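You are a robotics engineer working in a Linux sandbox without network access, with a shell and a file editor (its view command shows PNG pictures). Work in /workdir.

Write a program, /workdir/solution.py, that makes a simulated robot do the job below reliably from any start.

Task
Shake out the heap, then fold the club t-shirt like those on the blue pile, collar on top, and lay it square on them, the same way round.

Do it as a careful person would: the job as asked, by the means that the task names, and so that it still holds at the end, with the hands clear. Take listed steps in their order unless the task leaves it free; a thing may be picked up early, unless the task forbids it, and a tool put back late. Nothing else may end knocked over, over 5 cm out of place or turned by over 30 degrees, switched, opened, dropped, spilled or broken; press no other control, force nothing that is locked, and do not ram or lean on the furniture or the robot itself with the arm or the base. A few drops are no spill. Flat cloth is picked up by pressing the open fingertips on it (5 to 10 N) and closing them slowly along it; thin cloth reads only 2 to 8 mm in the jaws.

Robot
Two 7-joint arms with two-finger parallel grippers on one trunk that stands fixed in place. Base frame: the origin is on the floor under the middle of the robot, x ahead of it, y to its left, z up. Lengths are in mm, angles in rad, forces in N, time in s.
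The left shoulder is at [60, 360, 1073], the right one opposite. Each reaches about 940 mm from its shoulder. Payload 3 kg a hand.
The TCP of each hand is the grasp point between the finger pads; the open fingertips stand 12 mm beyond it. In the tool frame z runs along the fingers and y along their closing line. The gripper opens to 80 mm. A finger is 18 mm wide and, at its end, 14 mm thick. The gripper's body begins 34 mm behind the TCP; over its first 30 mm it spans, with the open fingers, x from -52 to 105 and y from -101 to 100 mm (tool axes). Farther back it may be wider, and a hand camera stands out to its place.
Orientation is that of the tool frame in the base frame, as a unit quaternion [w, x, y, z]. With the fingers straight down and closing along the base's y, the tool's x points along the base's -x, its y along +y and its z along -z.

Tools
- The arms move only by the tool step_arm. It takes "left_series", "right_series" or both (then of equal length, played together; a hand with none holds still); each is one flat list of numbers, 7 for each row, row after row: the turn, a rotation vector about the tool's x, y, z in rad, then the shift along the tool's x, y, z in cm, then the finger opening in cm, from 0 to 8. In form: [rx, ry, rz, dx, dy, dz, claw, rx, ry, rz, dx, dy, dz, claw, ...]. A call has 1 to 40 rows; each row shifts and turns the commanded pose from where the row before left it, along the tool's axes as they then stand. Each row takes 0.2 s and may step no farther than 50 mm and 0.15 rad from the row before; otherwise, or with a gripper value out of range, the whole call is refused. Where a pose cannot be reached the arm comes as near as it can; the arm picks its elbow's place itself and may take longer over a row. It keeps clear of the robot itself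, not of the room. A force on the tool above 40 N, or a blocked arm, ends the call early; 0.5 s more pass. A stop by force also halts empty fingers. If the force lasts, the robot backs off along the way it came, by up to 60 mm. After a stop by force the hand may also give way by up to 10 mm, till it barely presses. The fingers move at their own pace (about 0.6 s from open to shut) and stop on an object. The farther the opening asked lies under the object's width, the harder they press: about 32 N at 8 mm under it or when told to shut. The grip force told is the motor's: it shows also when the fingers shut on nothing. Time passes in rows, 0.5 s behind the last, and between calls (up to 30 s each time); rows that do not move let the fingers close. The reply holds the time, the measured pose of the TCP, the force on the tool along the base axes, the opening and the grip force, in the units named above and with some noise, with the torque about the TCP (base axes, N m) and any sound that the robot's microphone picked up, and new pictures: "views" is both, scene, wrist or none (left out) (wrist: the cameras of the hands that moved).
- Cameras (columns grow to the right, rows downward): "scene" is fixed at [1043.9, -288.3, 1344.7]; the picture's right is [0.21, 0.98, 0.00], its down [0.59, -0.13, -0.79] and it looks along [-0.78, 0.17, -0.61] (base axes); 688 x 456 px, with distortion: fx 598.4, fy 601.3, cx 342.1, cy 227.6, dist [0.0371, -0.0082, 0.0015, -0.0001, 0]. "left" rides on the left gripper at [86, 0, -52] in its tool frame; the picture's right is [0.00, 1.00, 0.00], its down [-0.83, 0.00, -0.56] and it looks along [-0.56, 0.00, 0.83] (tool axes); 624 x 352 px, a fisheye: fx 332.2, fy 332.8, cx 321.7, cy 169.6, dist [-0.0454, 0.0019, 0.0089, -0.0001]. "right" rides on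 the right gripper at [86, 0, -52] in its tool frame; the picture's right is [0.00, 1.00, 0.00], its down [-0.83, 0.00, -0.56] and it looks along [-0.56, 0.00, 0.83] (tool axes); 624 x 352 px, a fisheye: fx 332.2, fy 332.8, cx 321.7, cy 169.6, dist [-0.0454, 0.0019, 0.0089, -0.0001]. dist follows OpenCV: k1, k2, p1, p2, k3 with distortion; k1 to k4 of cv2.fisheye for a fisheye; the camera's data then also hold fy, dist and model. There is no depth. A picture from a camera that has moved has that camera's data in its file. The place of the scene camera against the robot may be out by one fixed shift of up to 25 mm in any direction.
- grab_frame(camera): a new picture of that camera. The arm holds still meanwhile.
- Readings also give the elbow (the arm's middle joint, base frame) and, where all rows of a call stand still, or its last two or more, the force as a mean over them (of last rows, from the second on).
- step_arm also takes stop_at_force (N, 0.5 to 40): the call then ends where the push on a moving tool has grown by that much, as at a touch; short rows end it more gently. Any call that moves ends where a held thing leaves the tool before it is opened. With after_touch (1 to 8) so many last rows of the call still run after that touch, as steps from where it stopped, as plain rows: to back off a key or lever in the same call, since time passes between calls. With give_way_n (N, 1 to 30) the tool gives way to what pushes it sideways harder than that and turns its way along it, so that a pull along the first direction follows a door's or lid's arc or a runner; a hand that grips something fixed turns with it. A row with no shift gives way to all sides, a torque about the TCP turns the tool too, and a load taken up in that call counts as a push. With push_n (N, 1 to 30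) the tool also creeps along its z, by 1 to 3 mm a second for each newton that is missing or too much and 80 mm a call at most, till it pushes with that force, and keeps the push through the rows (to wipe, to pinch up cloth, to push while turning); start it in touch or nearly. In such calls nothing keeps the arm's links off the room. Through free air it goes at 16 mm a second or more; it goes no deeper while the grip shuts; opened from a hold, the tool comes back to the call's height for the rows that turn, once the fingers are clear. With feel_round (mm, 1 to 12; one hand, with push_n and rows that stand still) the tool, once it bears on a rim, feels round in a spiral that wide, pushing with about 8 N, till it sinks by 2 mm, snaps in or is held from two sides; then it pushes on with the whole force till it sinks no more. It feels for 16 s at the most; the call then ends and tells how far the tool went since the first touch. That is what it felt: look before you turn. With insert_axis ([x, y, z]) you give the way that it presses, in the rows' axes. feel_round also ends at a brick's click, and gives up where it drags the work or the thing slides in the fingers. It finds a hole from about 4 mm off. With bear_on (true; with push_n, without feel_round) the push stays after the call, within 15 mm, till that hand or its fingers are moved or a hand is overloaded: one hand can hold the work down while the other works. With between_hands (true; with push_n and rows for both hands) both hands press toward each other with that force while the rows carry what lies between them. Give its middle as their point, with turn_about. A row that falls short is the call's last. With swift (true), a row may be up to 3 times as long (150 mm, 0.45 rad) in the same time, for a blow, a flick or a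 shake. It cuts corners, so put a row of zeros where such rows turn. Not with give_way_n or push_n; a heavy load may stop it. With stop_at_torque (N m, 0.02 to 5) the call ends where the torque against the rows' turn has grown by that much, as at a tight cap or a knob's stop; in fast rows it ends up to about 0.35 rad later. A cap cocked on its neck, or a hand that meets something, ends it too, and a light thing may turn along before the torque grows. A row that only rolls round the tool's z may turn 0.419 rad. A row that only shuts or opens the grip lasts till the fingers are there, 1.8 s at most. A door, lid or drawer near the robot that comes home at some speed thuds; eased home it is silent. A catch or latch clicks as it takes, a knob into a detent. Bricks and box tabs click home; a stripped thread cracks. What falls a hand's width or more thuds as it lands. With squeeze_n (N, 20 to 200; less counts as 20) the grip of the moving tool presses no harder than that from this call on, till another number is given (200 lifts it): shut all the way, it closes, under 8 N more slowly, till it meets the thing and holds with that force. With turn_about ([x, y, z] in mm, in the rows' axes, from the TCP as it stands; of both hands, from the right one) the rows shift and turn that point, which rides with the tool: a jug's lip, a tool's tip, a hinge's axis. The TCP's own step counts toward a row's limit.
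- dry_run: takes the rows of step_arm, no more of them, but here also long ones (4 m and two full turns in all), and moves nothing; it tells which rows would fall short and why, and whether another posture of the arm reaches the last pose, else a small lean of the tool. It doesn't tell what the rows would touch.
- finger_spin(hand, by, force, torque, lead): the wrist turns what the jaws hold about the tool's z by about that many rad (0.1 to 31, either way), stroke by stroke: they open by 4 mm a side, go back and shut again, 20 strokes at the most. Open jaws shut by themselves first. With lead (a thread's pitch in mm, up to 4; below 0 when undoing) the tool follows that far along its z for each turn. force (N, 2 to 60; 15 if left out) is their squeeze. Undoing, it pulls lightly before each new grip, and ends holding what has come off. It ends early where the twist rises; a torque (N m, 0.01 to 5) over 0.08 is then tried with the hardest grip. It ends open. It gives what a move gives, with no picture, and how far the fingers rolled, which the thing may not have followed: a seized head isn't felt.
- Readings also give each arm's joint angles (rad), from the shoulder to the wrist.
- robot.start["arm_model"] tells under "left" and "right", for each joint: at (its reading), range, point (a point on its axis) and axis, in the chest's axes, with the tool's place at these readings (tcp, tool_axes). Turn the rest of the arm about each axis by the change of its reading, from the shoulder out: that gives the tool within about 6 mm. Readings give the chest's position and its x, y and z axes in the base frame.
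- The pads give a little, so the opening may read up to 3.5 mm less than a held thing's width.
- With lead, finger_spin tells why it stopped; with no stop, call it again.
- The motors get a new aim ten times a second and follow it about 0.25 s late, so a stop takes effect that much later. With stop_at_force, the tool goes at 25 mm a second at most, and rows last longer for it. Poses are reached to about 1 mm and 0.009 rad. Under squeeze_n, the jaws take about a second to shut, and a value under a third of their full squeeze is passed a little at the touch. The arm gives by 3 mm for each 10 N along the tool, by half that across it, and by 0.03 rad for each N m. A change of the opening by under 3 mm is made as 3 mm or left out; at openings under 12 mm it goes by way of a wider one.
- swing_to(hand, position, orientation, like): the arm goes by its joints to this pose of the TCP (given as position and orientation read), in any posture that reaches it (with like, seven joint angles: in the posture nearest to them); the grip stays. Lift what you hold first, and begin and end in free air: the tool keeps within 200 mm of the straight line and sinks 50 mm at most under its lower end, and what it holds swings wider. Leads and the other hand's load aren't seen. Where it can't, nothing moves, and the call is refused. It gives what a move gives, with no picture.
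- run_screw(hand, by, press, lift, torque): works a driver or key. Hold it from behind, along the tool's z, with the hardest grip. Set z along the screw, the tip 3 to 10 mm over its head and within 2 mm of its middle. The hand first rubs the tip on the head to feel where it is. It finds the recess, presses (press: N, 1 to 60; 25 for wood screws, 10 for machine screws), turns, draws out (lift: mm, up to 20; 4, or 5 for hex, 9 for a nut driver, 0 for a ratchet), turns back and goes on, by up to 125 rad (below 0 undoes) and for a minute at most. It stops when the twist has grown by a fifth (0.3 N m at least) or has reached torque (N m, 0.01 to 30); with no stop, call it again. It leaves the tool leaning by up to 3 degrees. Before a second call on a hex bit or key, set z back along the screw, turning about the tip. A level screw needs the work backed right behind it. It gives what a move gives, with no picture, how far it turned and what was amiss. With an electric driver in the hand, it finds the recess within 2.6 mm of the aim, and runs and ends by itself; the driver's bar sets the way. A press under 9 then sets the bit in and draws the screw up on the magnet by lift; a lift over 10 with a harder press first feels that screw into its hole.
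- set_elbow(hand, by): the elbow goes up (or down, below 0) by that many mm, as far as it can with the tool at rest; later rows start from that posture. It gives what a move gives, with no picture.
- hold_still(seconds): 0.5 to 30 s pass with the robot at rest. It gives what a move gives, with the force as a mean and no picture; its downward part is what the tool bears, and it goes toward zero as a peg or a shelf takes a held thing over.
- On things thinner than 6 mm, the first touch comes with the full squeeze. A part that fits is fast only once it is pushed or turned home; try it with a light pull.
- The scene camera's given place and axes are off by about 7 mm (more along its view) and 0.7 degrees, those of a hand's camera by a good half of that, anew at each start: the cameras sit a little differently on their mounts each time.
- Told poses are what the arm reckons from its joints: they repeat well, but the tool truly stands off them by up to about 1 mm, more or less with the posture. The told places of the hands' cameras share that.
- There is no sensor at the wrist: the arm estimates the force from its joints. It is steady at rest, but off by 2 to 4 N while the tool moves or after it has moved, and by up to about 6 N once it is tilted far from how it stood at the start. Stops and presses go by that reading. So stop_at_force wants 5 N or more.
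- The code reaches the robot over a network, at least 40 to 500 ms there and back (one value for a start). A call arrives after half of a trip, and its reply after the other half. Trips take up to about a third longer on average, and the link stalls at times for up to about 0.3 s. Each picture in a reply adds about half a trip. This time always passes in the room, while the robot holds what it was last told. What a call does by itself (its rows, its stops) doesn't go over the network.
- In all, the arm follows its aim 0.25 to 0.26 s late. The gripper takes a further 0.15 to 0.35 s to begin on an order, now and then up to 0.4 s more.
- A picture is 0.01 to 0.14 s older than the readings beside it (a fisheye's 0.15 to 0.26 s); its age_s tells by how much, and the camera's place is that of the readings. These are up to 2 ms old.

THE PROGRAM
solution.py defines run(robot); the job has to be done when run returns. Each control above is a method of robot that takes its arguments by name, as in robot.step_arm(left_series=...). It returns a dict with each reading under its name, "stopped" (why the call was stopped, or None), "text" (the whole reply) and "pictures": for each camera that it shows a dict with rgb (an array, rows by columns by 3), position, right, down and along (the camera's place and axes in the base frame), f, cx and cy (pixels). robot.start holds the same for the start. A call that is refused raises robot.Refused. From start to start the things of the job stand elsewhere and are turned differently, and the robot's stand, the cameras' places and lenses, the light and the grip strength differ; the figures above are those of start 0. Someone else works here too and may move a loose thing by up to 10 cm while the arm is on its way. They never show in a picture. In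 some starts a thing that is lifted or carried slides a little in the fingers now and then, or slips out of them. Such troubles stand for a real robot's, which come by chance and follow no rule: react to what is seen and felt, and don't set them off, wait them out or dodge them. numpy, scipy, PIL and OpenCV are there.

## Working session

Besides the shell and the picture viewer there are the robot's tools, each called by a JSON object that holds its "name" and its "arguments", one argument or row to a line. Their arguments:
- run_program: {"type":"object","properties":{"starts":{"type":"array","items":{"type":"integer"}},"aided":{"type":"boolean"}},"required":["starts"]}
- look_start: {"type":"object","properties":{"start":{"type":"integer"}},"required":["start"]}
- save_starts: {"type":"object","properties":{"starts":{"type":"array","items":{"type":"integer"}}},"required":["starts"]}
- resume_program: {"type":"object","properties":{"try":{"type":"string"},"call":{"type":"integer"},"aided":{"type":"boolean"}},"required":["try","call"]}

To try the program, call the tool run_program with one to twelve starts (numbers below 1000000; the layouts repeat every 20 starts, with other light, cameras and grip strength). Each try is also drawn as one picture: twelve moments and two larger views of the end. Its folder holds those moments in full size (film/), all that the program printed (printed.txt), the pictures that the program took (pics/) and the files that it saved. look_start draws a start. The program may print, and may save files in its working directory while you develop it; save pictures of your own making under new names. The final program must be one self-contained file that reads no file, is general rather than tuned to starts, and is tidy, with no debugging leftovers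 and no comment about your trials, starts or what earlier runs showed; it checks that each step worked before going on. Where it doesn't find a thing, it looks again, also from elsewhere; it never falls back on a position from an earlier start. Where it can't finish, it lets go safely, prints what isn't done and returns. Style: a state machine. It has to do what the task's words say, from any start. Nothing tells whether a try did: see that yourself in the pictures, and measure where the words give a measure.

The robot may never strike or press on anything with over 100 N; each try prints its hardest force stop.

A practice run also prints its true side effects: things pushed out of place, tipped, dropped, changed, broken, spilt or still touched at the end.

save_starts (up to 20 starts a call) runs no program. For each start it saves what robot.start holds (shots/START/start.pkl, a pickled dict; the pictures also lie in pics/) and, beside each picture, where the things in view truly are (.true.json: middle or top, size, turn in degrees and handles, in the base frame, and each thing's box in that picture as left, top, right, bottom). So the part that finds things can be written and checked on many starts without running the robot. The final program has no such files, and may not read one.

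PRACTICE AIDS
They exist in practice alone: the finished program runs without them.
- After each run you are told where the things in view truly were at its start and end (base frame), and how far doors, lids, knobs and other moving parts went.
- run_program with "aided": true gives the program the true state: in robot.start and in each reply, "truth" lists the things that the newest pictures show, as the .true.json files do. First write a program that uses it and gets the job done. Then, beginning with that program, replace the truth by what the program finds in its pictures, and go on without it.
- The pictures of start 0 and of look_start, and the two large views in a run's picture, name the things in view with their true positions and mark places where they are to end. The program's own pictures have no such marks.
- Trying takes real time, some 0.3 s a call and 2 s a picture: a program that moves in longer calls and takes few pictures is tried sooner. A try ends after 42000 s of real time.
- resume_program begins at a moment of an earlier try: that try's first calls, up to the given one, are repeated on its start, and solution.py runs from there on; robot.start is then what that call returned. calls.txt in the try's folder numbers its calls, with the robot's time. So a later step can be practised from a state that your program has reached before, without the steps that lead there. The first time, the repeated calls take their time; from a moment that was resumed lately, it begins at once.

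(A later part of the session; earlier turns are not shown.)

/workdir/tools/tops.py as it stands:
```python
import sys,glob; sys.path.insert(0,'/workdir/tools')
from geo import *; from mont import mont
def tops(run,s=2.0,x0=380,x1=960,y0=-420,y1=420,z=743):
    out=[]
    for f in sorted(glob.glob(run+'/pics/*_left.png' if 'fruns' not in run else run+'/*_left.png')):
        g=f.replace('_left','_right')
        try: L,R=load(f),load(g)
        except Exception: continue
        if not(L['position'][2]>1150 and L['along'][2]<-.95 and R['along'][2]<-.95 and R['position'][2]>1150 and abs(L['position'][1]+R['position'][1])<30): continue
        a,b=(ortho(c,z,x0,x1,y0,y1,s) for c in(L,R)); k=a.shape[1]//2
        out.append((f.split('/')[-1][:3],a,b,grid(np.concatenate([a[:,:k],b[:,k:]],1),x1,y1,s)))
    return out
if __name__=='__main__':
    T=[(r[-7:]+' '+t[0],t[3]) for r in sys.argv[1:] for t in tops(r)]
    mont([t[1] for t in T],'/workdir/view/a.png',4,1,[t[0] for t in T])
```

View /workdir/start0/pics/000_scene.png

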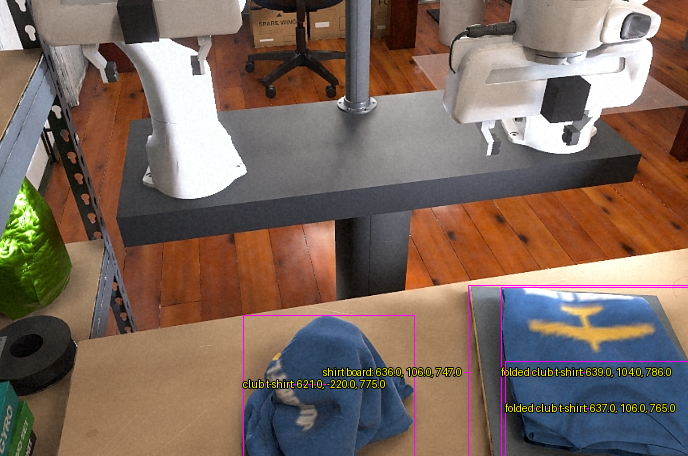

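```bash
cd /workdir && ls runs runs/006*/ runs/006_start18/pics | head -80; cat runs/exp006.py | sed -n 1,400p | tail -170; python3 tools/tops.py runs/006_start18 runs/006_start11
```

```text
runs:
002_start3
003_start3
004_start0
004_start1
004_start2
004_start3
005_start6
005_start9
006_start11
006_start18
exp006.py

runs/006_start11/:
calls.txt
film
film.png
pics
printed.txt
solution.py

runs/006_start18/:
calls.txt
film
film.png
pics
printed.txt
solution.py

runs/006_start18/pics:
000_left.json
000_left.png
000_right.json
000_right.png
000_scene.json
000_scene.png
003_left.json
003_left.png
003_right.json
003_right.png
007_left.json
007_left.png
007_right.json
007_right.png
009_left.json
009_left.png
009_right.json
009_right.png
010_right.json
010_right.png
017_left.json
017_left.png
017_right.json
017_right.png
018_left.json
018_left.png
018_right.json
018_right.png
020_left.json
020_left.png
020_right.json
020_right.png
023_left.json
023_left.png
023_right.json
023_right.png
023_scene.json
023_scene.png
027_left.json
027_left.png
027_right.json
027_right.png
029_left.json
029_left.png
029_right.json
029_right.png
030_left.json
030_left.png
030_right.json
030_right.png
        self.robot, self.arms = robot, Arms(robot)

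    def look(self, tag):
        a = self.arms
        for h in HANDS:
            R = ori(0, -26)
            a.to(h, V(570, 165 * SIDE[h], 1270) - R @ V(86, 0, -52), 0, 80, R)
        a.go(tag, views='wrist')
        self.own = np.array(thing(a.last, 'club t-shirt')[0]['own_corners'])
        return silhouette([a.last['pictures'][h] for h in HANDS])

    def pinch(self, tips, inset=20, gap=44):
        a, spots = self.arms, {}
        for h, (t, axis) in tips.items():
            p = at(t + inset * axis, TABLE + 12)
            if reach(h, p, DOWN) < 680:
                middle = heading(p - SHOULDER[h]) - 25
                yaw = (heading(axis) - middle + 90) % 180 - 90 + middle
            else:
                yaw = heading(p - SHOULDER[h])
            R = lean(h, p, yaw)
            p[2] = TABLE - 12 * R[2, 2] + 9 * abs(R[2, 0])
            spots[h] = p, R
            a.to(h, p + [0, 0, 60], yaw, gap)
            a.to(h, p + [0, 0, 12], R=R)
        a.level()
        for h, (p, R) in spots.items():
            a.to(h, p + [0, 0, .5], R=R, rows=2)
        a.go('press', views='wrist')
        for h, (p, R) in spots.items():
            a.to(h, p + [0, 0, 0], gap=0, R=R, rows=4)
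            a.to(h, p + [0, 0, .5], R=R, rows=3)
            a.to(h, p + [0, 0, 30], R=R, rows=2)
        a.go('shut', views='wrist')
        missed = [h for h in tips if a.last[h + '_finger_gap'] < 1]
        if missed:
            for h in missed:
                p, R = spots[h]
                a.to(h, p + [0, 0, 31], gap=60, R=R, rows=3)
                a.to(h, at(p[:2] + 12 * tips[h][1], p[2] + 1), R=R, rows=2)
            a.go('again')
            for h in missed:
                a.to(h, gap=0, R=spots[h][1], rows=10)
            a.go('pushn', push_n=8)
            for h in missed:
                a.cmd[h] = a.measured(h)
                a.to(h, a.pos(h) + [0, 0, 30], R=spots[h][1])
            a.go('shut', views='wrist')
            if any(a.last[h + '_finger_gap'] < 1 for h in missed):
                raise Stop

    def shake(self, hands, d=V(75, 0, -25)):
        a = self.arms
        for h in hands:
            p, R = a.cmd[h]
            for k in (-1, -1.3, -.3, .6, 0, -1, -1.3, -.6, 0):
                a.row(h, p + d * [k, k, abs(k)], R, 0)
        a.go('shake', swift=True)

    def release(self, hands):
        a = self.arms
        a.level()
        for h in hands:
            a.to(h, a.pos(h) + [0, 0, 1], gap=50)
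            a.to(h, a.pos(h) + [0, 0, 3], rows=3)
            a.to(h, a.pos(h) + [0, 0, 90])

    def stretch(self, z, x=600):
        a = self.arms
        w = np.linalg.norm(a.pos('left') - a.pos('right')) / 2 - 15
        a.together({h: a.pos(h) + [0, 0, 120] for h in HANDS})
        a.together({h: V(x, w * SIDE[h], z) for h in HANDS}, {h: a.yaw[h] for h in HANDS})
        a.go('lift')
        a.together({h: V(x, 340 * SIDE[h], z) for h in HANDS}, step=20)
        a.go('taut', stop_at_force=5, views='both')
        return (a.pos('left')[1] - a.pos('right')[1]) / 2 - 8

    def run(self):
        a = self.arms
        B = thing(self.robot.start, 'shirt board')[0]
        c, ang = at(B['centre'], 0), B['yaw'] + 90
        def finger(back, z=757): a.to('left', c + Rz(ang) @ V(0, -139 - back, z), ang - 90, R=ori(ang - 90, -28))
        finger(25, 900), finger(25)
        while c[1] < 520:
            ang += np.clip(-ang, -4.5, 4.5)
            c = c + Rz(ang) @ V(0, 30, 0)
            finger(5)
        finger(25), finger(25, 950)
        a.go('pushed')
        S = thing(self.robot.start, 'club t-shirt')[0]
        a.to('left', (560, 330, 1150), 0, R=ori(0, -26))
        a.to('right', at(S['centre'], S['top_z'] + 50), gap=50)
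        a.go('over', views='wrist')
        print(thing(a.last, 'shirt board'))
        a.to('right', at(S['centre'], S['top_z'] - 35))
        a.to('right', at(S['centre'], S['top_z'] - 37), gap=0, rows=4)
        a.to('right', at(S['centre'], S['top_z'] - 36), rows=3)
        a.to('right', (640, 60, 1250))
        a.to('left', (470, 450, 1100))
        a.go('lifted')
        self.shake(['right'])
        a.to('right', (620, 130, 1130))
        a.to('right', (600, -280, 800), step=40)
        a.to('right', (600, -330, 780), step=30)
        self.release(['right'])
        P = self.look('laid1')
        a.to('left', (470, 450, 1100))
        self.pinch({'right': tip(P, V(0, 1))})
        a.to('right', a.pos('right') + [0, 0, 150])
        a.to('right', (620, 100, 1400), 45)
        a.go('lifted')
        self.shake(['right'])
        a.to('right', (600, 290, 1300), step=35)
        a.to('right', (600, -250, 820), 0, step=42)
        a.to('right', (600, -330, 778), step=35)
        self.release(['right'])
        P = self.look('laid2')
        self.pinch({h: tip(P, V(0, SIDE[h])) for h in HANDS})
        for stage in range(3):
            w = self.stretch(1200 if stage == 0 else 1300)
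            own = np.array(thing(a.last, 'club t-shirt')[0]['own_corners']) if thing(a.last, 'club t-shirt') else self.own
            held = {h: int(np.argmin(np.linalg.norm(own - a.pos(h), axis=1))) for h in HANDS}
            print('held', held, 'w', 2 * w)
            if w < 130:
                return
            if max(held.values()) < 2:
                break
            hem = [h for h in HANDS if held[h] < 2]
            z = a.pos('left')[2]
            a.together({h: V(700, w * SIDE[h], z) for h in HANDS})
            a.go('out')
            self.shake(HANDS)
            a.together({h: V(880, w * SIDE[h], 1110) for h in HANDS}, step=35)
            a.together({h: V(520, w * SIDE[h], 800) for h in HANDS}, step=40)
            a.together({h: V(480, (w - 18) * SIDE[h], 772) for h in HANDS}, step=30)
            ends = {h: a.pos(h) for h in HANDS}
            self.release(HANDS)
            P = self.look(f'laid{stage + 3}')
            mid = P.mean(0)
            T = sorted([tip(P, unit(o[:2] - mid), o) for o in self.own[:2]], key=lambda t: -t[0][1])
            exposed = all(min(np.linalg.norm(t[0] - o[:2]) for t in T) < 25 for o in self.own[:2]) and np.linalg.norm(T[0][0] - T[1][0]) > 230
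            if hem and not exposed:
                h = OTHER[hem[0]]
                self.pinch({h: tip(P, V(-.5, SIDE[h]), ends[h]), hem[0]: tip(P, V(1, -.4 * SIDE[h]))})
            elif np.linalg.norm(T[0][0] - T[1][0]) > 230:
                self.pinch(dict(zip(HANDS, T)))
            else:
                return
        else:
            return
        a.together({h: V(560, w * SIDE[h], 1330) for h in HANDS}, {h: 0 for h in HANDS})
        a.go('out')
        self.shake(HANDS)
        a.together({h: V(370, w * SIDE[h], 1280) for h in HANDS})
        low = S['centre'][1] < -210
        a.together({h: V(400, w * SIDE[h], 950 if low else 1120) for h in HANDS})
        a.go('edge', views='scene')
        a.together({h: V(600, w * SIDE[h], 880 if low else 990) for h in HANDS}, step=35)
        a.together({h: V(840, w * SIDE[h], 778) for h in HANDS}, step=35)
        a.together({h: V(865, (w - 8) * SIDE[h], 768) for h in HANDS})
        a.go('dragged', views='scene')
        self.release(HANDS)
        self.look('flat')


def run(robot):
    try:
        Job(robot).run()
    except Stop:
        print('stop')
```

```bash
cd /workdir && cat sim/cloth.py sim/fake.py
```

```text
import numpy as np, cv2
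from scipy.spatial import Delaunay
from jit import Arena
ORG=np.array([600.,0,740])
# half pattern (x across, y from the hem up), mm
PAT=dict(hem=(180,0),pit=(180,282),cuff=(209,250),tip=(268,350),sh=(152,422),neck=(54,465),fd=55,bd=18)
def pattern(h,P=PAT):
    def line(a,b,first=False):
        a,b=np.array(a,float),np.array(b,float); n=max(1,round(np.linalg.norm(b-a)/h)); return [a+(b-a)*k/n for k in range(0 if first else 1,n+1)]
    side=line(P['hem'],P['pit'],True)+line(P['pit'],P['cuff']); cuff=line(P['cuff'],P['tip'])[:-1]; top=line(P['tip'],P['sh'],True)+line(P['sh'],P['neck'])
    m=lambda L:[p*[-1,1] for p in L[::-1]]
    UV=[];PAN=[];TRI=[];TP=[];seam={}
    for pan,depth in((1,P['fd']),(-1,P['bd'])):
        t=np.linspace(0,np.pi,400); c=np.c_[P['neck'][0]*np.cos(t),P['neck'][1]-depth*np.sin(t)]; s=np.r_[0,np.cumsum(np.linalg.norm(np.diff(c,axis=0),axis=1))]
        n=round(s[-1]/h); neck=[c[np.searchsorted(s,s[-1]*k/n)] for k in range(1,n)]
        hem=line((-P['hem'][0],0),P['hem'])[:-1]
        parts=[(side,1),(cuff,0),(top,1),(neck,0),(m(top),1),(m(cuff),0),(m(side),1),(hem,0)]
        B=np.array([p for L,_ in parts for p in L]); S=[f for L,f in parts for _ in L]; poly=B.astype(np.float32)
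        G=np.array([((i+.5*(j%2))*h,j*h*.866) for j in range(60) for i in range(-40,41)])
        G=G[[cv2.pointPolygonTest(poly,(float(a),float(b)),True)>.55*h for a,b in G]]
        Q=np.r_[B,G]
        for it in range(12):
            T=Delaunay(Q).simplices; T=T[[cv2.pointPolygonTest(poly,tuple(map(float,Q[t].mean(0))),True)>.1*h for t in T]]
            if it<11:
                acc=np.zeros_like(Q); cnt=np.zeros(len(Q))
                for a,b in((0,1),(1,2),(2,0),(1,0),(2,1),(0,2)): np.add.at(acc,T[:,a],Q[T[:,b]]); np.add.at(cnt,T[:,a],1)
                Q[len(B):]=(acc/np.maximum(cnt,1)[:,None])[len(B):]
        ids=[]
        for k,p in enumerate(Q):
            key=tuple(np.round(p,2)) if k<len(B) and S[k] else None
            if key in seam: ids.append(seam[key]); continue
            if key: seam[key]=len(UV)
            ids.append(len(UV)); UV.append(p); PAN.append(0 if key else pan)
        T=np.array(ids)[T]; TRI+=list(T if pan>0 else T[:,::-1]); TP+=[pan]*len(T)
    UV,PAN,TRI,TP=map(np.array,(UV,PAN,TRI,TP)); keep=(PAN[TRI]!=0).any(1)|(TP>0)
    return UV,PAN,TRI[keep],TP[keep]
def integrate():
    for i in range(NV):
        p=X[i]; XP[i]=p
        if W[i]>0.0: X[i]=p+(V[i]*DAMP+F[i]*DT)*DT
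        else: X[i]=p+KV[i]
def bend():
    for i in range(NV): F[i]=vec(0.0,0.0,-9810.0)
    for h in range(NH):
        k=h*4; i1=H[k]; i2=H[k+1]; i3=H[k+2]; i4=H[k+3]
        x3=X[i3]; x4=X[i4]; e=x4-x3; a3=X[i1]-x3; a4=a3-e; b3=X[i2]-x3; b4=b3-e
        n1=cross(a3,a4); n2=cross(b4,b3); q1=1.0/max(sq(n1),NMIN); q2=1.0/max(sq(n2),NMIN); l=sqrt(sq(e)+1.0); s=sqrt(q1*q2)
        th=sqrt(max(2.0-2.0*dot(n1,n2)/sqrt((sq(n1)+0.01)*(sq(n2)+0.01)),0.0))
        sn=dot(cross(n1,n2),e)*s/l
        if th<0.3: th=sn
        elif sn<0.0: th=-th
        n1=n1*q1; n2=n2*q2; u1=n1*l; u2=n2*l; u3=(dot(a4,e)*n1+dot(b4,e)*n2)/l; u4=-(u1+u2+u3)
        rate=dot(u1,V[i1])+dot(u2,V[i2])+dot(u3,V[i3])+dot(u4,V[i4])
        f=HK[h]*th-BDAMP*rate/(sq(u1)+sq(u2)+sq(u3)+sq(u4)+0.001)
        F[i1]+=f*u1; F[i2]+=f*u2; F[i3]+=f*u3; F[i4]+=f*u4
        if AIR>0.0:
            n1=n1/sqrt(sq(n1)+1e-12); f=dot(n1,V[i1]); F[i1]-=n1*f*abs(f)*AIR; f=dot(n1,V[i2]); F[i2]-=n1*f*abs(f)*AIR
def stretch():
    for k in range(NE):
        i=E[k+k]; j=E[k+k+1]; a=X[i]; b=X[j]; d=b-a; l=sqrt(sq(d)+1e-6); c=l-EL[k]; wi=W[i]; wj=W[j]
        c=max(c,0.0)+min(c,0.0)*COMP+dot(d,d-XP[j]+XP[i])/l*EDAMP
        d=d*(c/(l*(wi+wj+1e-6))); X[i]=a+d*wi; X[j]=b-d*wj
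def prims(mode):
    if mode==0:
        for t in range(NT): k=t*3; C[t]=(X[T[k]]+X[T[k+1]]+X[T[k+2]])*0.33333
    else:
        for t in range(NE): C[t]=(X[E[t+t]]+X[E[t+t+1]])*0.5
def broad(mode,n):
    lo=X[0]; hi=lo
    for i in range(NV): lo=min(lo,X[i]); hi=max(hi,X[i])
    r=RT
    if mode==1: r=RE
    inv=1.0/r; lo=lo-r*1.01; p=(hi-lo)*inv; nx=floor(x(p))+2; ny=floor(y(p))+2; nc=nx*ny*(floor(z(p))+2); r=r*r
    if nc>990000 or nc<1: return -1
    for c in range(nc+2): CS[c]=0
    for t in range(n):
        p=(C[t]-lo)*inv; c=(floor(z(p))*ny+floor(y(p)))*nx+floor(x(p)); CI[t]=c; CS[c+2]+=1
    for c in range(nc): CS[c+2]+=CS[c+1]
    for t in range(n):
        c=CI[t]; k=CS[c+1]; CS[c+1]=k+1; SI[k]=t; SP[k]=C[t]
    m=0; cnt=NV
    if mode==1: cnt=n
    for i in range(cnt):
        q=X[i]; first=0; a=i
        if mode==1: q=SP[i]; first=i+1; a=SI[i]
        p=(q-lo)*inv; c0=(floor(z(p))*ny+floor(y(p)))*nx+floor(x(p))
        for dz in range(-1,2):
            for dy in range(-1,2):
                c=c0+(dz*ny+dy)*nx
                for k in range(max(CS[c-1],first),CS[c+2]):
                    if sq(SP[k]-q)<r: PL[m]=a*16384+SI[k]; m+=1
        if m>1900000: break
    return m
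def narrow(mode,wide,n,m):
    """wide=1: PL -> candidates; wide=0: candidates -> contacts (appended from m)"""
    tt=TGEO; stamp=IP[0]
    if wide==1: tt=TBROAD
    for k in range(n):
        if wide==1: key=PL[k]
        else: key=CL[k+mode*400000]
        a=key>>14; b=key&16383
        if mode==0:
            i0=a; b=b*3; i1=T[b]; i2=T[b+1]; i3=T[b+2]
            if i0==i1 or i0==i2 or i0==i3: continue
            o=X[i1]; e1=X[i2]-o; e2=X[i3]-o; d=X[i0]-o
        else:
            i0=E[a+a]; i1=E[a+a+1]; i2=E[b+b]; i3=E[b+b+1]
            if i0==i2 or i0==i3 or i1==i2 or i1==i3: continue
            o=X[i0]; e1=o-X[i1]; d=X[i2]; e2=X[i3]-d; d=o-d
        nn=cross(e1,e2); q=sq(nn)
        if q<PARAL: continue
        g=nn/q; s=dot(cross(d,e2),g); t=dot(cross(e1,d),g)
        if mode==0: out=max(max(-s,-t),s+t-1.0)
        else: out=max(abs(s-0.5),abs(t-0.5))-0.5
        if out>0.6: continue
        if mode==0: w0=1.0; w1=s+t-1.0; w2=-s; w3=-t
        else: w0=1.0-s; w1=s; w2=t-1.0; w3=-t
        nn=nn/sqrt(q); dist=dot(nn,d); rv=(V[i0]*w0+V[i1]*w1+V[i2]*w2+V[i3]*w3)*tt
        if wide==1:
            if out<0.2+sqrt(sq(rv))*INVH and abs(dist)<THICK+2.0+abs(dot(rv,nn))*1.2 and m<399000: CL[m+mode*400000]=key; m+=1
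        elif out<0.06 and abs(dist)<THICK+0.8+abs(dot(rv,nn))*1.2 and m<99000:
            sg=1
            if dist<0.0: sg=0
            if mode==1 and a>b: key=b*16384+a
            key=key*2+mode; hs=(((key*40503)>>7)+key*7&524287)*2
            if HT[hs]==key and HT[hs+1]>>1>=stamp-2 and abs(dist)<THICK: sg=HT[hs+1]&1
            HT[hs]=key; HT[hs+1]=stamp*2+sg
            if sg==0: nn=-nn
            q=w0*w0*W[i0]+w1*w1*W[i1]+w2*w2*W[i2]+w3*w3*W[i3]
            if q>0.1:
                b=m*4; KI[b]=i0; KI[b+1]=i1; KI[b+2]=i2; KI[b+3]=i3; KW[m]=vec(w0,w1,w2,w3); KN[m]=nn; KQ[m]=1.0/q; m+=1
    return m
def contacts(n):
    for m in range(n):
        b=m*4; i0=KI[b]; i1=KI[b+1]; i2=KI[b+2]; i3=KI[b+3]; ww=KW[m]; w0=x(ww); w1=y(ww); w2=z(ww); w3=w(ww); nn=KN[m]
        p0=X[i0]; p1=X[i1]; p2=X[i2]; p3=X[i3]; d=(p1-p0)*w1+(p2-p0)*w2+(p3-p0)*w3; c=THICK-dot(d,nn)
        if c>0.0:
            d=(p0-XP[i0])*w0+(p1-XP[i1])*w1+(p2-XP[i2])*w2+(p3-XP[i3])*w3; vn=dot(d,nn); d=d-nn*vn
            c=min(c,max(-vn,0.0)+min(c*0.15,0.1))
            d=(nn*c-d*min(1.0,MUC*c/sqrt(sq(d)+1e-12)))*KQ[m]
            X[i0]=p0+d*w0*W[i0]; X[i1]=p1+d*w1*W[i1]; X[i2]=p2+d*w2*W[i2]; X[i3]=p3+d*w3*W[i3]
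def boxes(n):
    for b in range(n):
        k=b*8; c=BX[k]+BX[k+5]; BX[k]=c; ax=BX[k+1]; ay=BX[k+2]; az=BX[k+3]; hf=BX[k+4]; mv=BX[k+5]; mu=x(BX[k+6]); rr=sq(hf)
        for i in range(NV):
            p=X[i]; d=p-c
            if sq(d)>rr: continue
            l=vec(dot(d,ax),dot(d,ay),dot(d,az)); q=hf-abs(l)
            if z(q)<=0.0 or x(q)<=0.0 or y(q)<=0.0 or W[i]==0.0: continue
            pen=z(q); nn=az; s=z(l)
            if x(q)<pen: pen=x(q); nn=ax; s=x(l)
            if y(q)<pen: pen=y(q); nn=ay; s=y(l)
            if s<0.0: nn=-nn
            d=p-XP[i]-mv; vn=dot(d,nn); d=d-nn*vn; pen=min(pen,max(-vn,0.0)+0.1)
            X[i]=p+nn*pen-d*min(1.0,mu*pen/sqrt(sq(d)+1e-12))
def finish():
    for i in range(NV): V[i]=max(min((X[i]-XP[i])*IDT,4000.0),-4000.0)
def raster(n,wd,ht):
    for t in range(n):
        k=t*3; a=RP[RT3[k]]; b=RP[RT3[k+1]]; c=RP[RT3[k+2]]; lo=min(min(a,b),c); hi=max(max(a,b),c)
        if z(lo)<5.0 or x(lo)<-3000.0: continue
        e1=b-a; e2=c-a; det=x(e1)*y(e2)-y(e1)*x(e2)
        if abs(det)<1e-5: continue
        det=1.0/det
        for j in range(max(floor(y(lo))+1,0),min(floor(y(hi))+1,ht)):
            for i in range(max(floor(x(lo))+1,0),min(floor(x(hi))+1,wd)):
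                dx=i-x(a); dy=j-y(a); s=(dx*y(e2)-dy*x(e2))*det; u=(x(e1)*dy-y(e1)*dx)*det
                if s>=0.0 and u>=0.0 and s+u<=1.0:
                    d=z(a+e1*s+e2*u); k=j*wd+i
                    if d<z(ZB[k]): ZB[k]=vec(s,u,d,flt(t))
class Cloth:
    def __init__(s,h=17.,c=16.,seam=0.3,thick=2.2,mu=0.5,dt=1e-3,damp=1.0,air=0.0,comp=0.15,pat=PAT,ee=True):
        s.UV,s.PAN,s.T,s.TP=UV,PAN,T,TP=pattern(h,pat); s.pat=pat; s.dt=dt; s.ee=ee; s.thick=thick; nv=len(UV); A=s.A=Arena(); ed={}
        for t,p in zip(T,TP):
            for k in range(3): ed.setdefault((min(t[k],t[k-1]),max(t[k],t[k-1])),[]).append((t[k-1],t[k],t[k-2],p))
        E=np.array(list(ed)); E=E[np.random.default_rng(0).permutation(len(E))]; s.E=E; H=[];HK=[]
        area=lambda a,b,c:abs((UV[b]-UV[a])[0]*(UV[c]-UV[a])[1]-(UV[b]-UV[a])[1]*(UV[c]-UV[a])[0])/2
        av=sum(area(*t) for t in T)/nv
        for L in ed.values():
            if len(L)==2:
                (a,b,w1,p1),(_,_,w2,p2)=L; H.append((w1,w2,a,b)); HK.append(9810*c**3/av*np.sum((UV[a]-UV[b])**2)/(area(a,b,w1)+area(a,b,w2))*(1 if p1==p2 else seam))
        o=np.random.default_rng(0).permutation(len(H)); H=np.array(H)[o]; HK=np.array(HK)[o]
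        for n in 'X XP V F KV'.split(): A.new(n,'v',nv)
        A.new('W','f',np.ones(nv)); A.new('H','i',H); A.new('HK','f',HK); A.new('E','i',E); s.EL=np.linalg.norm(UV[E[:,0]]-UV[E[:,1]],axis=1); A.new('EL','f',s.EL); A.new('T','i',T)
        for n,k,m in [('C','v',16384),('SP','v',16384),('CI','i',16384),('SI','i',16384),('CS','i',1000000),('PL','i',2000000),('CL','i',800000),('HT','i',1048576),('IP','i',8),('KI','i',400000),('KW','v',100000),('KN','v',100000),('KQ','f',100000),('BX','v',256),('RP','v',60000),('RT3','i',300000),('ZB','v',1400000)]: A.new(n,k,m)
        A.K.update(NV=nv,NH=len(H),NE=len(E),NT=len(T),DT=dt,IDT=1/dt,DAMP=1-damp*dt,NMIN=(h*h*.4)**2,BDAMP=40.0,AIR=float(air),COMP=comp,EDAMP=0.05,RT=h*.62+4,RE=h*1.1,TGEO=4*dt,TBROAD=12*dt,PARAL=(h*h*.12)**2,INVH=1/h,THICK=thick,MUC=mu)
        for f in(integrate,bend,stretch,prims,broad,narrow,contacts,boxes,finish,raster): setattr(s,f.__name__,A.compile(f))
        s.nb=0; s.key={k+sg:int(np.argmin(np.linalg.norm(UV-np.array(pat[k])*[m,1],axis=1))) for k in('hem','pit','cuff','tip','sh','neck') for sg,m in(('+',1),('-',-1))}
    @property
    def X(s): return s.A.X[:,:3]+ORG
    def set(s,X): s.A.X[:,:3]=X-ORG; s.A.V[:]=0; s.A.HT[:]=0
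    def flat(s,centre,heading,face_up,z=742.5):
        """heading: direction hem -> collar, degrees"""
        a=np.radians(heading); u=np.array([np.cos(a),np.sin(a),0]); r=np.array([u[1],-u[0],0]); f=1 if face_up else -1
        s.set(np.r_[centre[:2],z]+np.outer(s.UV[:,0]*f,r)+np.outer(s.UV[:,1]-s.pat['neck'][1]/2,u)+np.outer(s.PAN*f*1.2,[0,0,1]))
    def set_boxes(s,B):
        """(centre at the block's start, axes (columns), half, shift in the block, mu)"""
        s.nb=len(B)
        for b,(c,R,hf,mv,mu) in enumerate(B):
            k=s.A.BX[8*b:8*b+8]; k[0,:3]=c-ORG; k[1:4,:3]=R.T; k[4,:3]=hf; k[5,:3]=np.asarray(mv)/12; k[6,0]=mu
    def block(s):
        """twelve steps"""
        s.prims(0); m=s.broad(0,len(s.T)); assert m>=0,'cloth blew up'; nt=s.narrow(0,1,m,0); ne=0
        if s.ee: s.prims(1); ne=s.narrow(1,1,s.broad(1,len(s.E)),0)
        for g in range(3):
            s.A.IP[0]+=1; n=s.narrow(1,0,ne,s.narrow(0,0,nt,0))
            for k in range(4):
                s.bend()
                s.integrate(); s.stretch(); s.stretch(); s.contacts(n); s.boxes(s.nb); s.finish()
        s.stat=(nt,ne,n)
TABLE=(np.array([815.,105,690]),np.eye(3),np.array([386.,626,51.1]),np.zeros(3),0.5)
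FLOOR=(np.array([600.,0,-100]),np.eye(3),np.array([1500.,1500,101]),np.zeros(3),0.5)
def quick(c,view,size=400,scale=.5,centre=None):
    X=c.X; m=X.mean(0) if centre is None else centre; R={'top':[[0,-1,0],[-1,0,0],[0,0,-1]],'x':[[0,-1,0],[0,0,-1],[1,0,0]],'y':[[-1,0,0],[0,0,-1],[0,-1,0]]}[view]
    P=(X-m)@np.array(R,float).T; A=c.A; A.RP[:len(P),:3]=P*[scale,scale,1]+[size/2,size/2,3000]; A.RT3[:c.T.size]=c.T.ravel(); Z=A.ZB[:size*size]; Z[:]=[0,0,1e9,-1]; c.raster(len(c.T),size,size)
    t=Z[:,3].astype(int); n=np.cross(P[c.T[:,1]]-P[c.T[:,0]],P[c.T[:,2]]-P[c.T[:,0]]); n/=np.linalg.norm(n,axis=1)[:,None]+1e-9
    col=np.where((c.TP>0)[:,None],[230,150,70],[150,190,90]); col=np.where((n[:,2]>0)[:,None],col*[.4,.4,2.5],col); sh=.35+.65*abs(n@[.3,.3,.9])
    return np.where((t>=0)[:,None],np.clip(col*sh[:,None],0,255)[t],235).astype(np.uint8).reshape(size,size,3)
if __name__=='__main__':
    import time,sys; sys.path.insert(0,'../tools'); from mont import mont
    ims=[]
    for cb in (12.,20.):
        c=Cloth(c=cb); print(len(c.UV),len(c.E),len(c.T)); c.flat(np.array([700,0]),0,True); c.set_boxes([TABLE]); A=c.A
        for i in range(20): c.block()
        ims.append(quick(c,'top')); g=np.linalg.norm(c.UV-[45,440],axis=1)<14; A.W[g]=0; t=time.time()
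        for i in range(350):
            A.KV[g,:3]=[0,0,.3*(i<180)]; c.block()
        print('lift',(time.time()-t)/4.2,c.stat,'hang',np.ptp(c.X[:,2]),abs(A.V).max()); ims+=[quick(c,'x'),quick(c,'y')]; t=time.time()
        for i in range(250):
            A.KV[g,:3]=[0,0,-.2]; c.block()
        A.W[:]=1
        for i in range(100): c.block()
        print('heap',(time.time()-t)/4.2,c.stat,c.X[:,2].max()-740,abs(A.V).max()); ims+=[quick(c,'top'),quick(c,'x')]
    mont(ims,'../view/a.png',5)
"""Stand-in for the simulated robot, on my own cloth model."""
import numpy as np, cv2, pickle, json, os, sys, collections
sys.path.insert(0,'/workdir/tools')
from scipy.spatial.transform import Rotation as Rot
from cloth import *; from kin import *; from geo import project
HANDS=('left','right'); BL=0.012
CAM_P=np.array([86.,0,-52]); CAM_R=np.array([[0,1,0],[-.8273,0,-.5617],[-.5617,0,.8273]]).T
def Rz(a): return rodr(np.array([0,0,1.]),a)
def texture(P):
    top=P['neck'][1]; T=np.zeros((2,560,700,3),np.uint8); T[:]=(50,92,146); px=lambda L:np.int32([(350+a,top-b) for a,b in L]); f=T[0]
    for L in([(-75,142),(0,135),(75,142),(75,156),(0,163),(-75,156)],[(-4,120),(4,120),(7,140),(4,190),(-4,190),(-7,140)],[(-28,188),(0,182),(28,188),(28,197),(-28,197)]): cv2.fillPoly(f,[px(L)],(215,170,65))
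    t=np.zeros((30,230),np.uint8); cv2.putText(t,'HARBOUR FLYERS',(2,24),0,.85,255,3); t=cv2.resize(t,(180,28))[::-1]; f[int(top)-238:int(top)-210,260:440][t>100]=(205,205,205)
    for k,d in((0,P['fd']),(1,P['bd'])): cv2.ellipse(T[k],(350,int(top)),(int(P['neck'][0]+11),int(d+11)),0,180,360,(42,76,120),10)
< truncated lines 248-270 >
...ng.normal(0,2.2,3),Rot.from_rotvec(s.rng.normal(0,.004,3)).as_matrix())
        if out: os.makedirs(out,exist_ok=True)
    def heap(s,seed,at=(630,-210)):
        c=s.c; f=f'/workdir/sim/heaps/{len(c.UV)}_{seed}.npy'; r=np.random.default_rng(seed); c.set_boxes([TABLE]); A=c.A
        if not os.path.exists(f):
            c.flat(np.array([800,100]),r.uniform(0,360),r.random()<.6); g=np.linalg.norm(c.UV-c.UV[r.integers(len(c.UV))]*[.7,.7]-[0,70],axis=1)<14; A.W[g]=0
            for i in range(200): A.KV[g,:3]=[0,0,.35*(i<130)]; c.block()
            while c.X[g,2].min()>860: A.KV[g,:3]=[.1*np.cos(i/15),.1*np.sin(i/15),-.3]; i+=1; c.block()
            A.W[:]=1
            for i in range(130): c.block()
            os.makedirs(os.path.dirname(f),exist_ok=True); np.save(f,c.X)
        X=np.load(f); m=np.r_[X[:,:2].mean(0),0]; c.set((X-m)@Rz(s.rng.uniform(0,6.28)).T+np.r_[at,0]); s.begin()
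    def begin(s): s.start=s.reply(('scene','left','right')); s.start['arm_model']=s.d['arm_model']
    def pile_boxes(s):
        R=Rz(s.board[2]); c=s.board[:2]
        return [(np.r_[c,747.5],R,np.array([150,130,7.5])),(np.r_[c,775],R,np.array([120,102,20.]))]
    def hand_boxes(s,a):
        g=a.gap/2+7
        return [(a.p+a.R@c,a.R,np.array(hf,float)) for c,hf in(([0,g,-11],[9,7,23]),([0,-g,-11],[9,7,23]),([0,0,-67],[30,100,33]),([68,0,-58],[36,22,22]),([0,0,-190],[45,45,90]))]
    def support(s,P):
        l=(P[:,:2]-s.board[:2])@Rz(s.board[2])[:2,:2]; z=np.where((P[:,0]>430)&(P[:,0]<1200)&(P[:,1]>-520)&(P[:,1]<730),740.,0)
        z=np.where((np.abs(l)<[144,124]).all(1),755,z); return np.where((np.abs(l)<[120,102]).all(1),795,z)
    def say(s,k,v=''):
        if k not in s.warn: s.warn[k]=f't={s.t:.1f} {v}'; print('   !!',k,s.warn[k])
    def tick(s):
        c=s.c; A=c.A; X=c.X; B=[TABLE,FLOOR]; near=False; b0=s.board.copy()
        for h,a in s.H.items():
            a.hist.append(a.aim); a.gh.append(a.gcmd); old=s.hand_boxes(a); Hs=list(a.hist)[:21:4]
            p=np.mean([x[0] for x in Hs],0); U,_,Vt=np.linalg.svd(sum(x[1] for x in Hs)); R=U@Vt; g=a.gap/2+7; a.F=np.zeros(3); a.press=0
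            if p[2]<900:
                tips=p+np.array([[x,y,12] for y in(g,-g) for x in(-9,9)])@R.T; sup=s.support(tips); mid=tips.reshape(2,2,3).mean(1)
                for k in range(2):
                    if a.held is None: a.stack=min(20,1.2*np.sum((np.linalg.norm(X[:,:2]-mid[k,:2],axis=1)<22)&(X[:,2]<mid[k,2]+30))/6.)
                    sup[2*k:2*k+2]+=a.stack if a.held is None else 1
                pen=(sup-tips[:,2]).max(); a.press=pen
                if pen>0: p=p+[0,0,pen]; a.F[2]=pen/.3
                if pen>12: s.say('pressed hard '+h,pen)
                body=p+np.array([[x,y,-34] for x in(-52,30) for y in(-100,0,100)]+[[105,-25,-34],[105,25,-34],[112,0,-70]])@R.T
                if (s.support(body)>body[:,2]).any(): s.say('hand body hits '+h,np.round(p))
                for t in tips:
                    if t[2]<754:
                        Rb=Rz(s.board[2])[:2,:2]; l=(t[:2]-s.board[:2])@Rb; q=np.array([150,130])-np.abs(l)
                        if q.min()>0:
                            k=np.argmin(q); n=-np.sign(l[k])*Rb[:,k]; r=t[:2]-s.board[:2]; d=n*q[k]; key=(h,round(float((t-p)@R[:,1])),round(float((t-p)@R[:,0])))
                            if key in s.slide and s.slide[key][0]>s.t-.02: tg=Rb[:,1-k]; d=d+tg*np.clip(l[1-k]-s.slide[key][1][1-k],-.6*q[k],.6*q[k])
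                            J=np.array([-r[1],r[0]]); f=np.linalg.solve(np.eye(2)+np.outer(J,J)/110**2,d); s.board+=np.r_[f,J@f/110**2]
                            s.slide[key]=(s.t,(t[:2]-s.board[:2])@Rz(s.board[2])[:2,:2])
            a.p,a.R=p,R; g0=a.gap; want=a.gh[0]; L=(X-p)@R
            if want<g0-.01 and a.held is None and a.gcmd<12 and g0>14:
                flat=a.press>-4 and p[2]<900; S=(np.abs(L[:,0])<12)&(np.abs(L[:,1])<g0/2+(11 if flat else 1))&(L[:,2]>-34)&(L[:,2]<(40 if flat else 13))&(A.W>0)
                if S.any(): a.held=np.where(S)[0]; a.L0=L[S]; a.g0=g0; a.flat=flat; A.W[S]=0; a.gmin=float(np.clip(S.sum()/(g0+20)*13,2,25)); a.grip=a.L0; a.opening=False
            floor=a.gmin if a.held is not None else 0; a.gap=max(g0+np.clip(want-g0,-1.6,1.6),floor)
            if a.held is not None:
                if a.gap>g0+.01 and a.gap>a.gmin+5 or s.slip and a.gap<=floor and s.rng.random()<s.slip*BL:
                    if a.gap<=g0: print('   (slipped)',h,s.t)
                    A.W[a.held]=1; a.held=None; a.free_t=s.t
                else:
                    T=a.L0.copy(); k=min(1,(a.gap+5)/(a.g0+5)); f=a.g0/2+2; y=np.abs(T[:,1])
                    if a.flat:
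                        k=max(k,.25); ridge=np.maximum(f-y,0)*np.sqrt(1-k*k); T[:,1]=np.sign(T[:,1])*(np.minimum(y,f)*k+np.maximum(y-f,0)); T[:,2]-=ridge
                    else: T[:,1]*=max(k,.3)
                    A.KV[a.held,:3]=(p+T@R.T-X[a.held])/12
                    m=np.isin(c.E,a.held); k=m[:,0]!=m[:,1]; e=c.E[k]; sg=np.where(m[k,0],1,-1)[:,None]; d=(X[e[:,1]]-X[e[:,0]])*sg; l=np.linalg.norm(d,axis=1)
                    a.F+=((np.maximum(l-c.EL[k],0)/l)[:,None]*d).sum(0)*.3; near=True
            if ((np.abs(L[:,0])<120)&(np.abs(L[:,1])<120)&(L[:,2]<40)).any():
                near=True
                for k,(o,n) in enumerate(zip(old,s.hand_boxes(a))):
                    if k>=2 or a.held is None and (p[2]>=900 or a.press<-25): B.append((o[0],n[1],n[2]+2,n[0]-o[0],.5))
        mv=np.r_[s.board[:2]-b0[:2],0]; B+=[(c0-mv,R,hf+1.1,mv,.7) for c0,R,hf in s.pile_boxes()]
        s.calm=0 if near or np.abs(mv).max()>0 and (np.linalg.norm(X[:,:2]-s.board[:2],axis=1)<200).any() else s.calm+1
        if s.calm<60: c.set_boxes(B); c.block(); s.awake_t+=BL
        else: A.V[:]=0
        s.t+=BL
        if s.out and int(s.t/1.5)>=len(s.film): s.film.append(s.overview())
    def wait(s,t):
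        for i in range(int(round(t/BL))): s.tick()
    def plan(s,kw):
        out={}
        for h in HANDS:
            if kw.get(h+'_series') is not None:
                p,R=s.H[h].cmd; q=s.H[h].q; out[h]=[]; rows=np.array(kw[h+'_series'],float).reshape(-1,7); k=3 if kw.get('swift') else 1
                if not 0<len(rows)<=40: raise Refused('rows')
                for r in rows:
                    if not kw.get('dry') and(np.linalg.norm(r[3:6])>5*k+1e-6 or np.linalg.norm(r[:3])>.15*k+1e-6 or not 0<=r[6]<=8): raise Refused(f'row too long {r}')
                    p=p+R@r[3:6]*10; R=R@Rot.from_rotvec(r[:3]).as_matrix(); q0=q; q,ep,er=ARMS[h].ik(q,p,R); got=(p,R) if ep<2 and er<.02 else ARMS[h].fk(q)[:2]
                    out[h].append((got,r[6]*10,q,(p,R),ep,er,np.abs(q-q0).max(),np.linalg.norm(r[3:6])*10))
        if len({len(v) for v in out.values()})!=1: raise Refused('lengths')
        return out
    def step_arm(s,**kw):
        P=s.plan(kw); s.wait(s.lat/2); stop=None; F0={h:s.H[h].F.copy() for h in P}; n=len(next(iter(P.values()))); sf=kw.get('stop_at_force'); off={h:np.zeros(3) for h in P}
        if kw.get('push_n'):
            for i in range(250):
                for h in P:
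                    a=s.H[h]; d=np.clip((kw['push_n']-a.F[2])*.03,-.2,.2)*a.R[:,2]; off[h]+=d; a.aim=(a.aim[0]+d,a.aim[1])
                s.tick()
                if all(abs(s.H[h].F[2]-kw['push_n'])<2 for h in P): break
        for k in range(n):
            m=int(max([17]+[P[h][k][6]/2.2/BL for h in P]+[P[h][k][7]/25/BL for h in P if sf])); A0={h:s.H[h].aim for h in P}; rv={}
            for h in P:
                got,g,q,cmd,ep,er,_,l=P[h][k]; a=s.H[h]; a.q=q; a.cmd=(got[0]+off[h],got[1]); rv[h]=Rot.from_matrix(A0[h][1].T@got[1]).as_rotvec()
                if l==0 and abs(g-a.gcmd)>3 and not rv[h].any(): m=max(m,int((.5+abs(g-a.gap)/133)/BL))
                a.gcmd=g
                if ep>4 or er>.04: s.say(f'short {h} call {s.calls+1}',f'row {k} by {ep:.0f} mm {er:.2f} rad at {np.round(cmd[0])} q {np.round(q,2)}')
            cl=clearance(s.H['left'].q,s.H['right'].q)
            if cl<15: s.say(f'arms close call {s.calls+1}',f'row {k} {cl:.0f}')
            for h in P:
                b=ARMS[h].balls(s.H[h].q)
                if (b[:,1]-b[:,3]).min()<-560 or (b[:,1]+b[:,3]).max()>760: s.say(f'shelf {h} call {s.calls+1}',f'row {k}')
            for j in range(1,m+1):
                for h in P: s.H[h].aim=(A0[h][0]+(P[h][k][0][0]+off[h]-A0[h][0])*j/m,A0[h][1]@rodr(rv[h]/(np.linalg.norm(rv[h])+1e-12),np.linalg.norm(rv[h])*j/m))
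                s.tick()
                for h in P:
                    f=np.linalg.norm(s.H[h].F-F0[h])
                    if sf and f>sf: stop=f'stopped in row {k+1} ({h} hand): the force on the tool changed by as much as was asked'
                    if np.linalg.norm(s.H[h].F)>40: stop=f'stopped in row {k+1} ({h} hand): the force on the tool passed its limit'; s.say('force stop',h)
                if stop: break
            if stop:
                for h in P: a=s.H[h]; a.aim=a.cmd=(a.p.copy(),a.R.copy())
                break
        s.wait(.5); v=kw.get('views'); r=s.reply((['scene'] if v in('scene','both') else [])+(list(P) if v in('wrist','both') else [])); r['stopped']=stop; return r
    def dry_run(s,**kw):
        P=s.plan(dict(kw,dry=True)); return {'text':str({h:[k for k,r in enumerate(v) if r[4]>3] for h,v in P.items()})}
    def grab_frame(s,camera): s.wait(s.lat/2); return s.reply([camera])
    def hold_still(s,seconds): s.wait(seconds+s.lat/2); return s.reply([])
    def reply(s,cams):
        r={'stopped':None,'text':'','t':round(s.t,1),'pictures':{}}; s.calls+=s.t>0
        for h,a in s.H.items():
            q=Rot.from_matrix(a.R).as_quat(); r.update({h+'_position':np.round(a.p+s.rng.normal(0,.3,3),1).tolist(),h+'_orientation':np.round(q[[3,0,1,2]],3).tolist(),h+'_contact_force':np.round(a.F+s.rng.normal(0,1.5,3),1).tolist(),h+'_finger_gap':round(a.gap,1),h+'_grip_force':30. if a.gcmd<a.gap-1 or a.gcmd==0 else 0.,h+'_joint angles':np.round(a.q,3).tolist()})
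        for k in cams:
            cam=dict(s.d['pictures'][k]); true=dict(cam)
            if k!='scene':
                a=s.H[k]
                for D,p,R in((cam,a.p+a.R@CAM_P,a.R@CAM_R),(true,a.p+a.R@(CAM_P+a.ce[0]),a.R@CAM_R@a.ce[1])): D.update(position=p,right=R[:,0],down=R[:,1],along=R[:,2])
            cam['rgb']=s.render(true,k); r['pictures'][k]=cam
            if s.out: cv2.imwrite(f'{s.out}/{s.calls:03d}_{k}.png',cam['rgb'][...,::-1]); json.dump({a:(b.tolist() if isinstance(b,np.ndarray) else b) for a,b in cam.items() if a!='rgb'},open(f'{s.out}/{s.calls:03d}_{k}.json','w'))
        X=s.c.X; K=s.c.key; f=lambda v:np.round(v).tolist()
        r['truth']=[{'name':'club t-shirt','centre':f(X.mean(0)),'top_z':f(X[:,2].max()),'own_corners':[f(X[K[k]]) for k in('hem-','hem+','tip+','tip-')],'neck':f((X[K['neck+']]+X[K['neck-']])/2)},{'name':'shirt board','centre':f(np.r_[s.board[:2],747]),'yaw':float(np.degrees(s.board[2])-90)}]
        s.snap.append(X.astype(np.float32))
        if s.t>0: s.wait(s.lat/2*(1+len(cams)))
        return r
    def render(s,cam,name,size=None):
        ht,wd=size or cam['rgb'].shape[:2]; c=s.c; A=c.A; X=c.X; V=[X]; T=[c.T]; col=[np.zeros((len(c.T),3))]; n=len(X); eye=np.asarray(cam['position']); pb=s.pile_boxes()
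        M=[(pb[0],(95,103,108)),((pb[1][0],pb[1][1],pb[1][2]),(-1,0,0))]
        for h,a in s.H.items():
            hb=s.hand_boxes(a); M+=[(b,(70,68,70)) for b in hb[:2]]+[((a.p+a.R@[0,sg*(a.gap/2+20),-28],a.R,np.array([9,12,12.])),(190,190,195)) for sg in(-1,1)]
            if h!=name:
                M+=[(b,(205,203,205)) for b in hb[2:]]; P=ARMS[h].fk(a.q)[2]
                for u,v in((P[0],P[2]),(P[3],P[4]),(P[4],P[6])):
                    z=(v-u)/np.linalg.norm(v-u); x=np.cross(z,[.1,.2,.97]); x/=np.linalg.norm(x); M.append((((u+v)/2,np.c_[x,np.cross(z,x),z],np.array([48,48,np.linalg.norm(v-u)/2+45])),(215,213,215)))
        for b,k in M: v,t=boxmesh(*b); V.append(v); T.append(t+n); n+=len(v); col.append(np.tile(k,(len(t),1)))
        V,T,col=map(np.concatenate,(V,T,col)); A.RP[:n,:2]=project(cam,V); A.RP[:n,2]=np.linalg.norm(V-eye,axis=1); A.RT3[:T.size]=T.ravel(); Z=A.ZB[:ht*wd]; Z[:]=[0,0,1e9,-1]; c.raster(len(T),wd,ht)
        if name not in s.rays:
            u,v=np.meshgrid((np.arange(wd)-cam['cx'])/cam['f'],(np.arange(ht)-cam['cy'])/cam['fy']); r=np.hypot(u,v)+1e-9; k=cam['dist']; th=r.copy()
            for i in range(6): th=r/(1+k[0]*th**2+k[1]*th**4+(k[2]*th**6+k[3]*th**8 if cam['model']=='fisheye' else 0))
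            if cam['model']!='fisheye': th=np.arctan(th)
            s.rays[name]=np.stack([u/r*np.sin(th),v/r*np.sin(th),np.cos(th)],-1).reshape(-1,3)
        D=s.rays[name]@np.array([cam['right'],cam['down'],cam['along']]); d=(740-eye[2])/np.minimum(D[:,2],-1e-6); P=eye+D*d[:,None]; on=(P[:,0]>430)&(P[:,0]<1200)&(P[:,1]>-520)&(P[:,1]<730)
        im=np.where(on[:,None],[185.,142,100],np.where(D[:,2:]<-.4,[110.,55,25],[85,88,95])); k=np.where((Z[:,3]>=0)&((Z[:,2]<d)|~on))[0]; t=Z[k,3].astype(int); w=np.c_[1-Z[k,0]-Z[k,1],Z[k,:2]]
        N=np.cross(V[T[:,1]]-V[T[:,0]],V[T[:,2]]-V[T[:,0]]); N/=np.linalg.norm(N,axis=1)[:,None]+1e-9; n=N[t]; rgb=col[t].astype(float); cl=t<len(c.T); inside=(n*D[k]).sum(1)>0; n[inside]*=-1
        uv=(c.UV[c.T[t[cl]]]*w[cl,:,None]).sum(1); rgb[cl]=s.tex[((c.TP[t[cl]]<0)|inside[cl]).astype(int),np.clip(uv[:,1],0,559).astype(int),(uv[:,0]+350).astype(int)]
        m=rgb[:,0]<0; l=((V[T[t[m]]]*w[m,:,None]).sum(1)-pb[1][0])@pb[1][1]; rgb[m]=s.tex[0,(l[:,0]+c.pat['neck'][1]-122).astype(int),(350-l[:,1]).astype(int)]
        im[k]=rgb*(.62+.4*np.clip(n@[-.3,.3,.9],-.5,1))[:,None]; dep=np.minimum(np.where(on,d,3000),Z[:,2]).reshape(ht,wd).astype(np.float32); dep=np.minimum(dep,3000)
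        ao=1-.4*np.clip(cv2.GaussianBlur(np.clip(dep-cv2.erode(dep,np.ones((5,5)))-6,0,15),(0,0),1.5)/15,0,1); im=cv2.GaussianBlur((im.reshape(ht,wd,3)*ao[...,None]*s.gain).astype(np.float32),(0,0),.9)
        return np.clip(im+s.rng.normal(0,2.5,im.shape),0,255).astype(np.uint8)
    def overview(s):
        e=np.array([1500,0,1750.]); a=np.array([620,0,900.])-e; a/=np.linalg.norm(a); r=np.array([0,1.,0])
        im=s.render(dict(position=e,along=a,right=r,down=np.cross(a,r),f=330,fy=330,cx=160,cy=130,dist=[0]*5,model='radial'),'over',(260,320))[...,::-1].copy(); return im
    def score(s):
        X=s.c.X; l=(X[:,:2]-s.board[:2])@Rz(s.board[2])[:2,:2]; K=s.c.key; d=s.board-s.home
        return dict(t=round(s.t),awake=round(s.awake_t),lo=np.round(l.min(0)+[122,107.5]).tolist(),hi=np.round(l.max(0)-[122,107.5]).tolist(),z=np.round([X[:,2].min()-795,X[:,2].max()-795]).tolist(),neck=np.round((l[K['neck+']]+l[K['neck-']])/2).tolist(),board=np.round([d[0],d[1],np.degrees(d[2])]).tolist())
    def save_film(s,path,cols=8,a=0,b=None,n=40):
        from mont import mont
        I=list(range(len(s.film)))[int(a/1.5):None if b is None else int(b/1.5)]; I=I[::(len(I)+n-1)//n]; mont([s.film[i] for i in I],path,cols,.75,[f'{i*1.5:.0f}' for i in I])
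```

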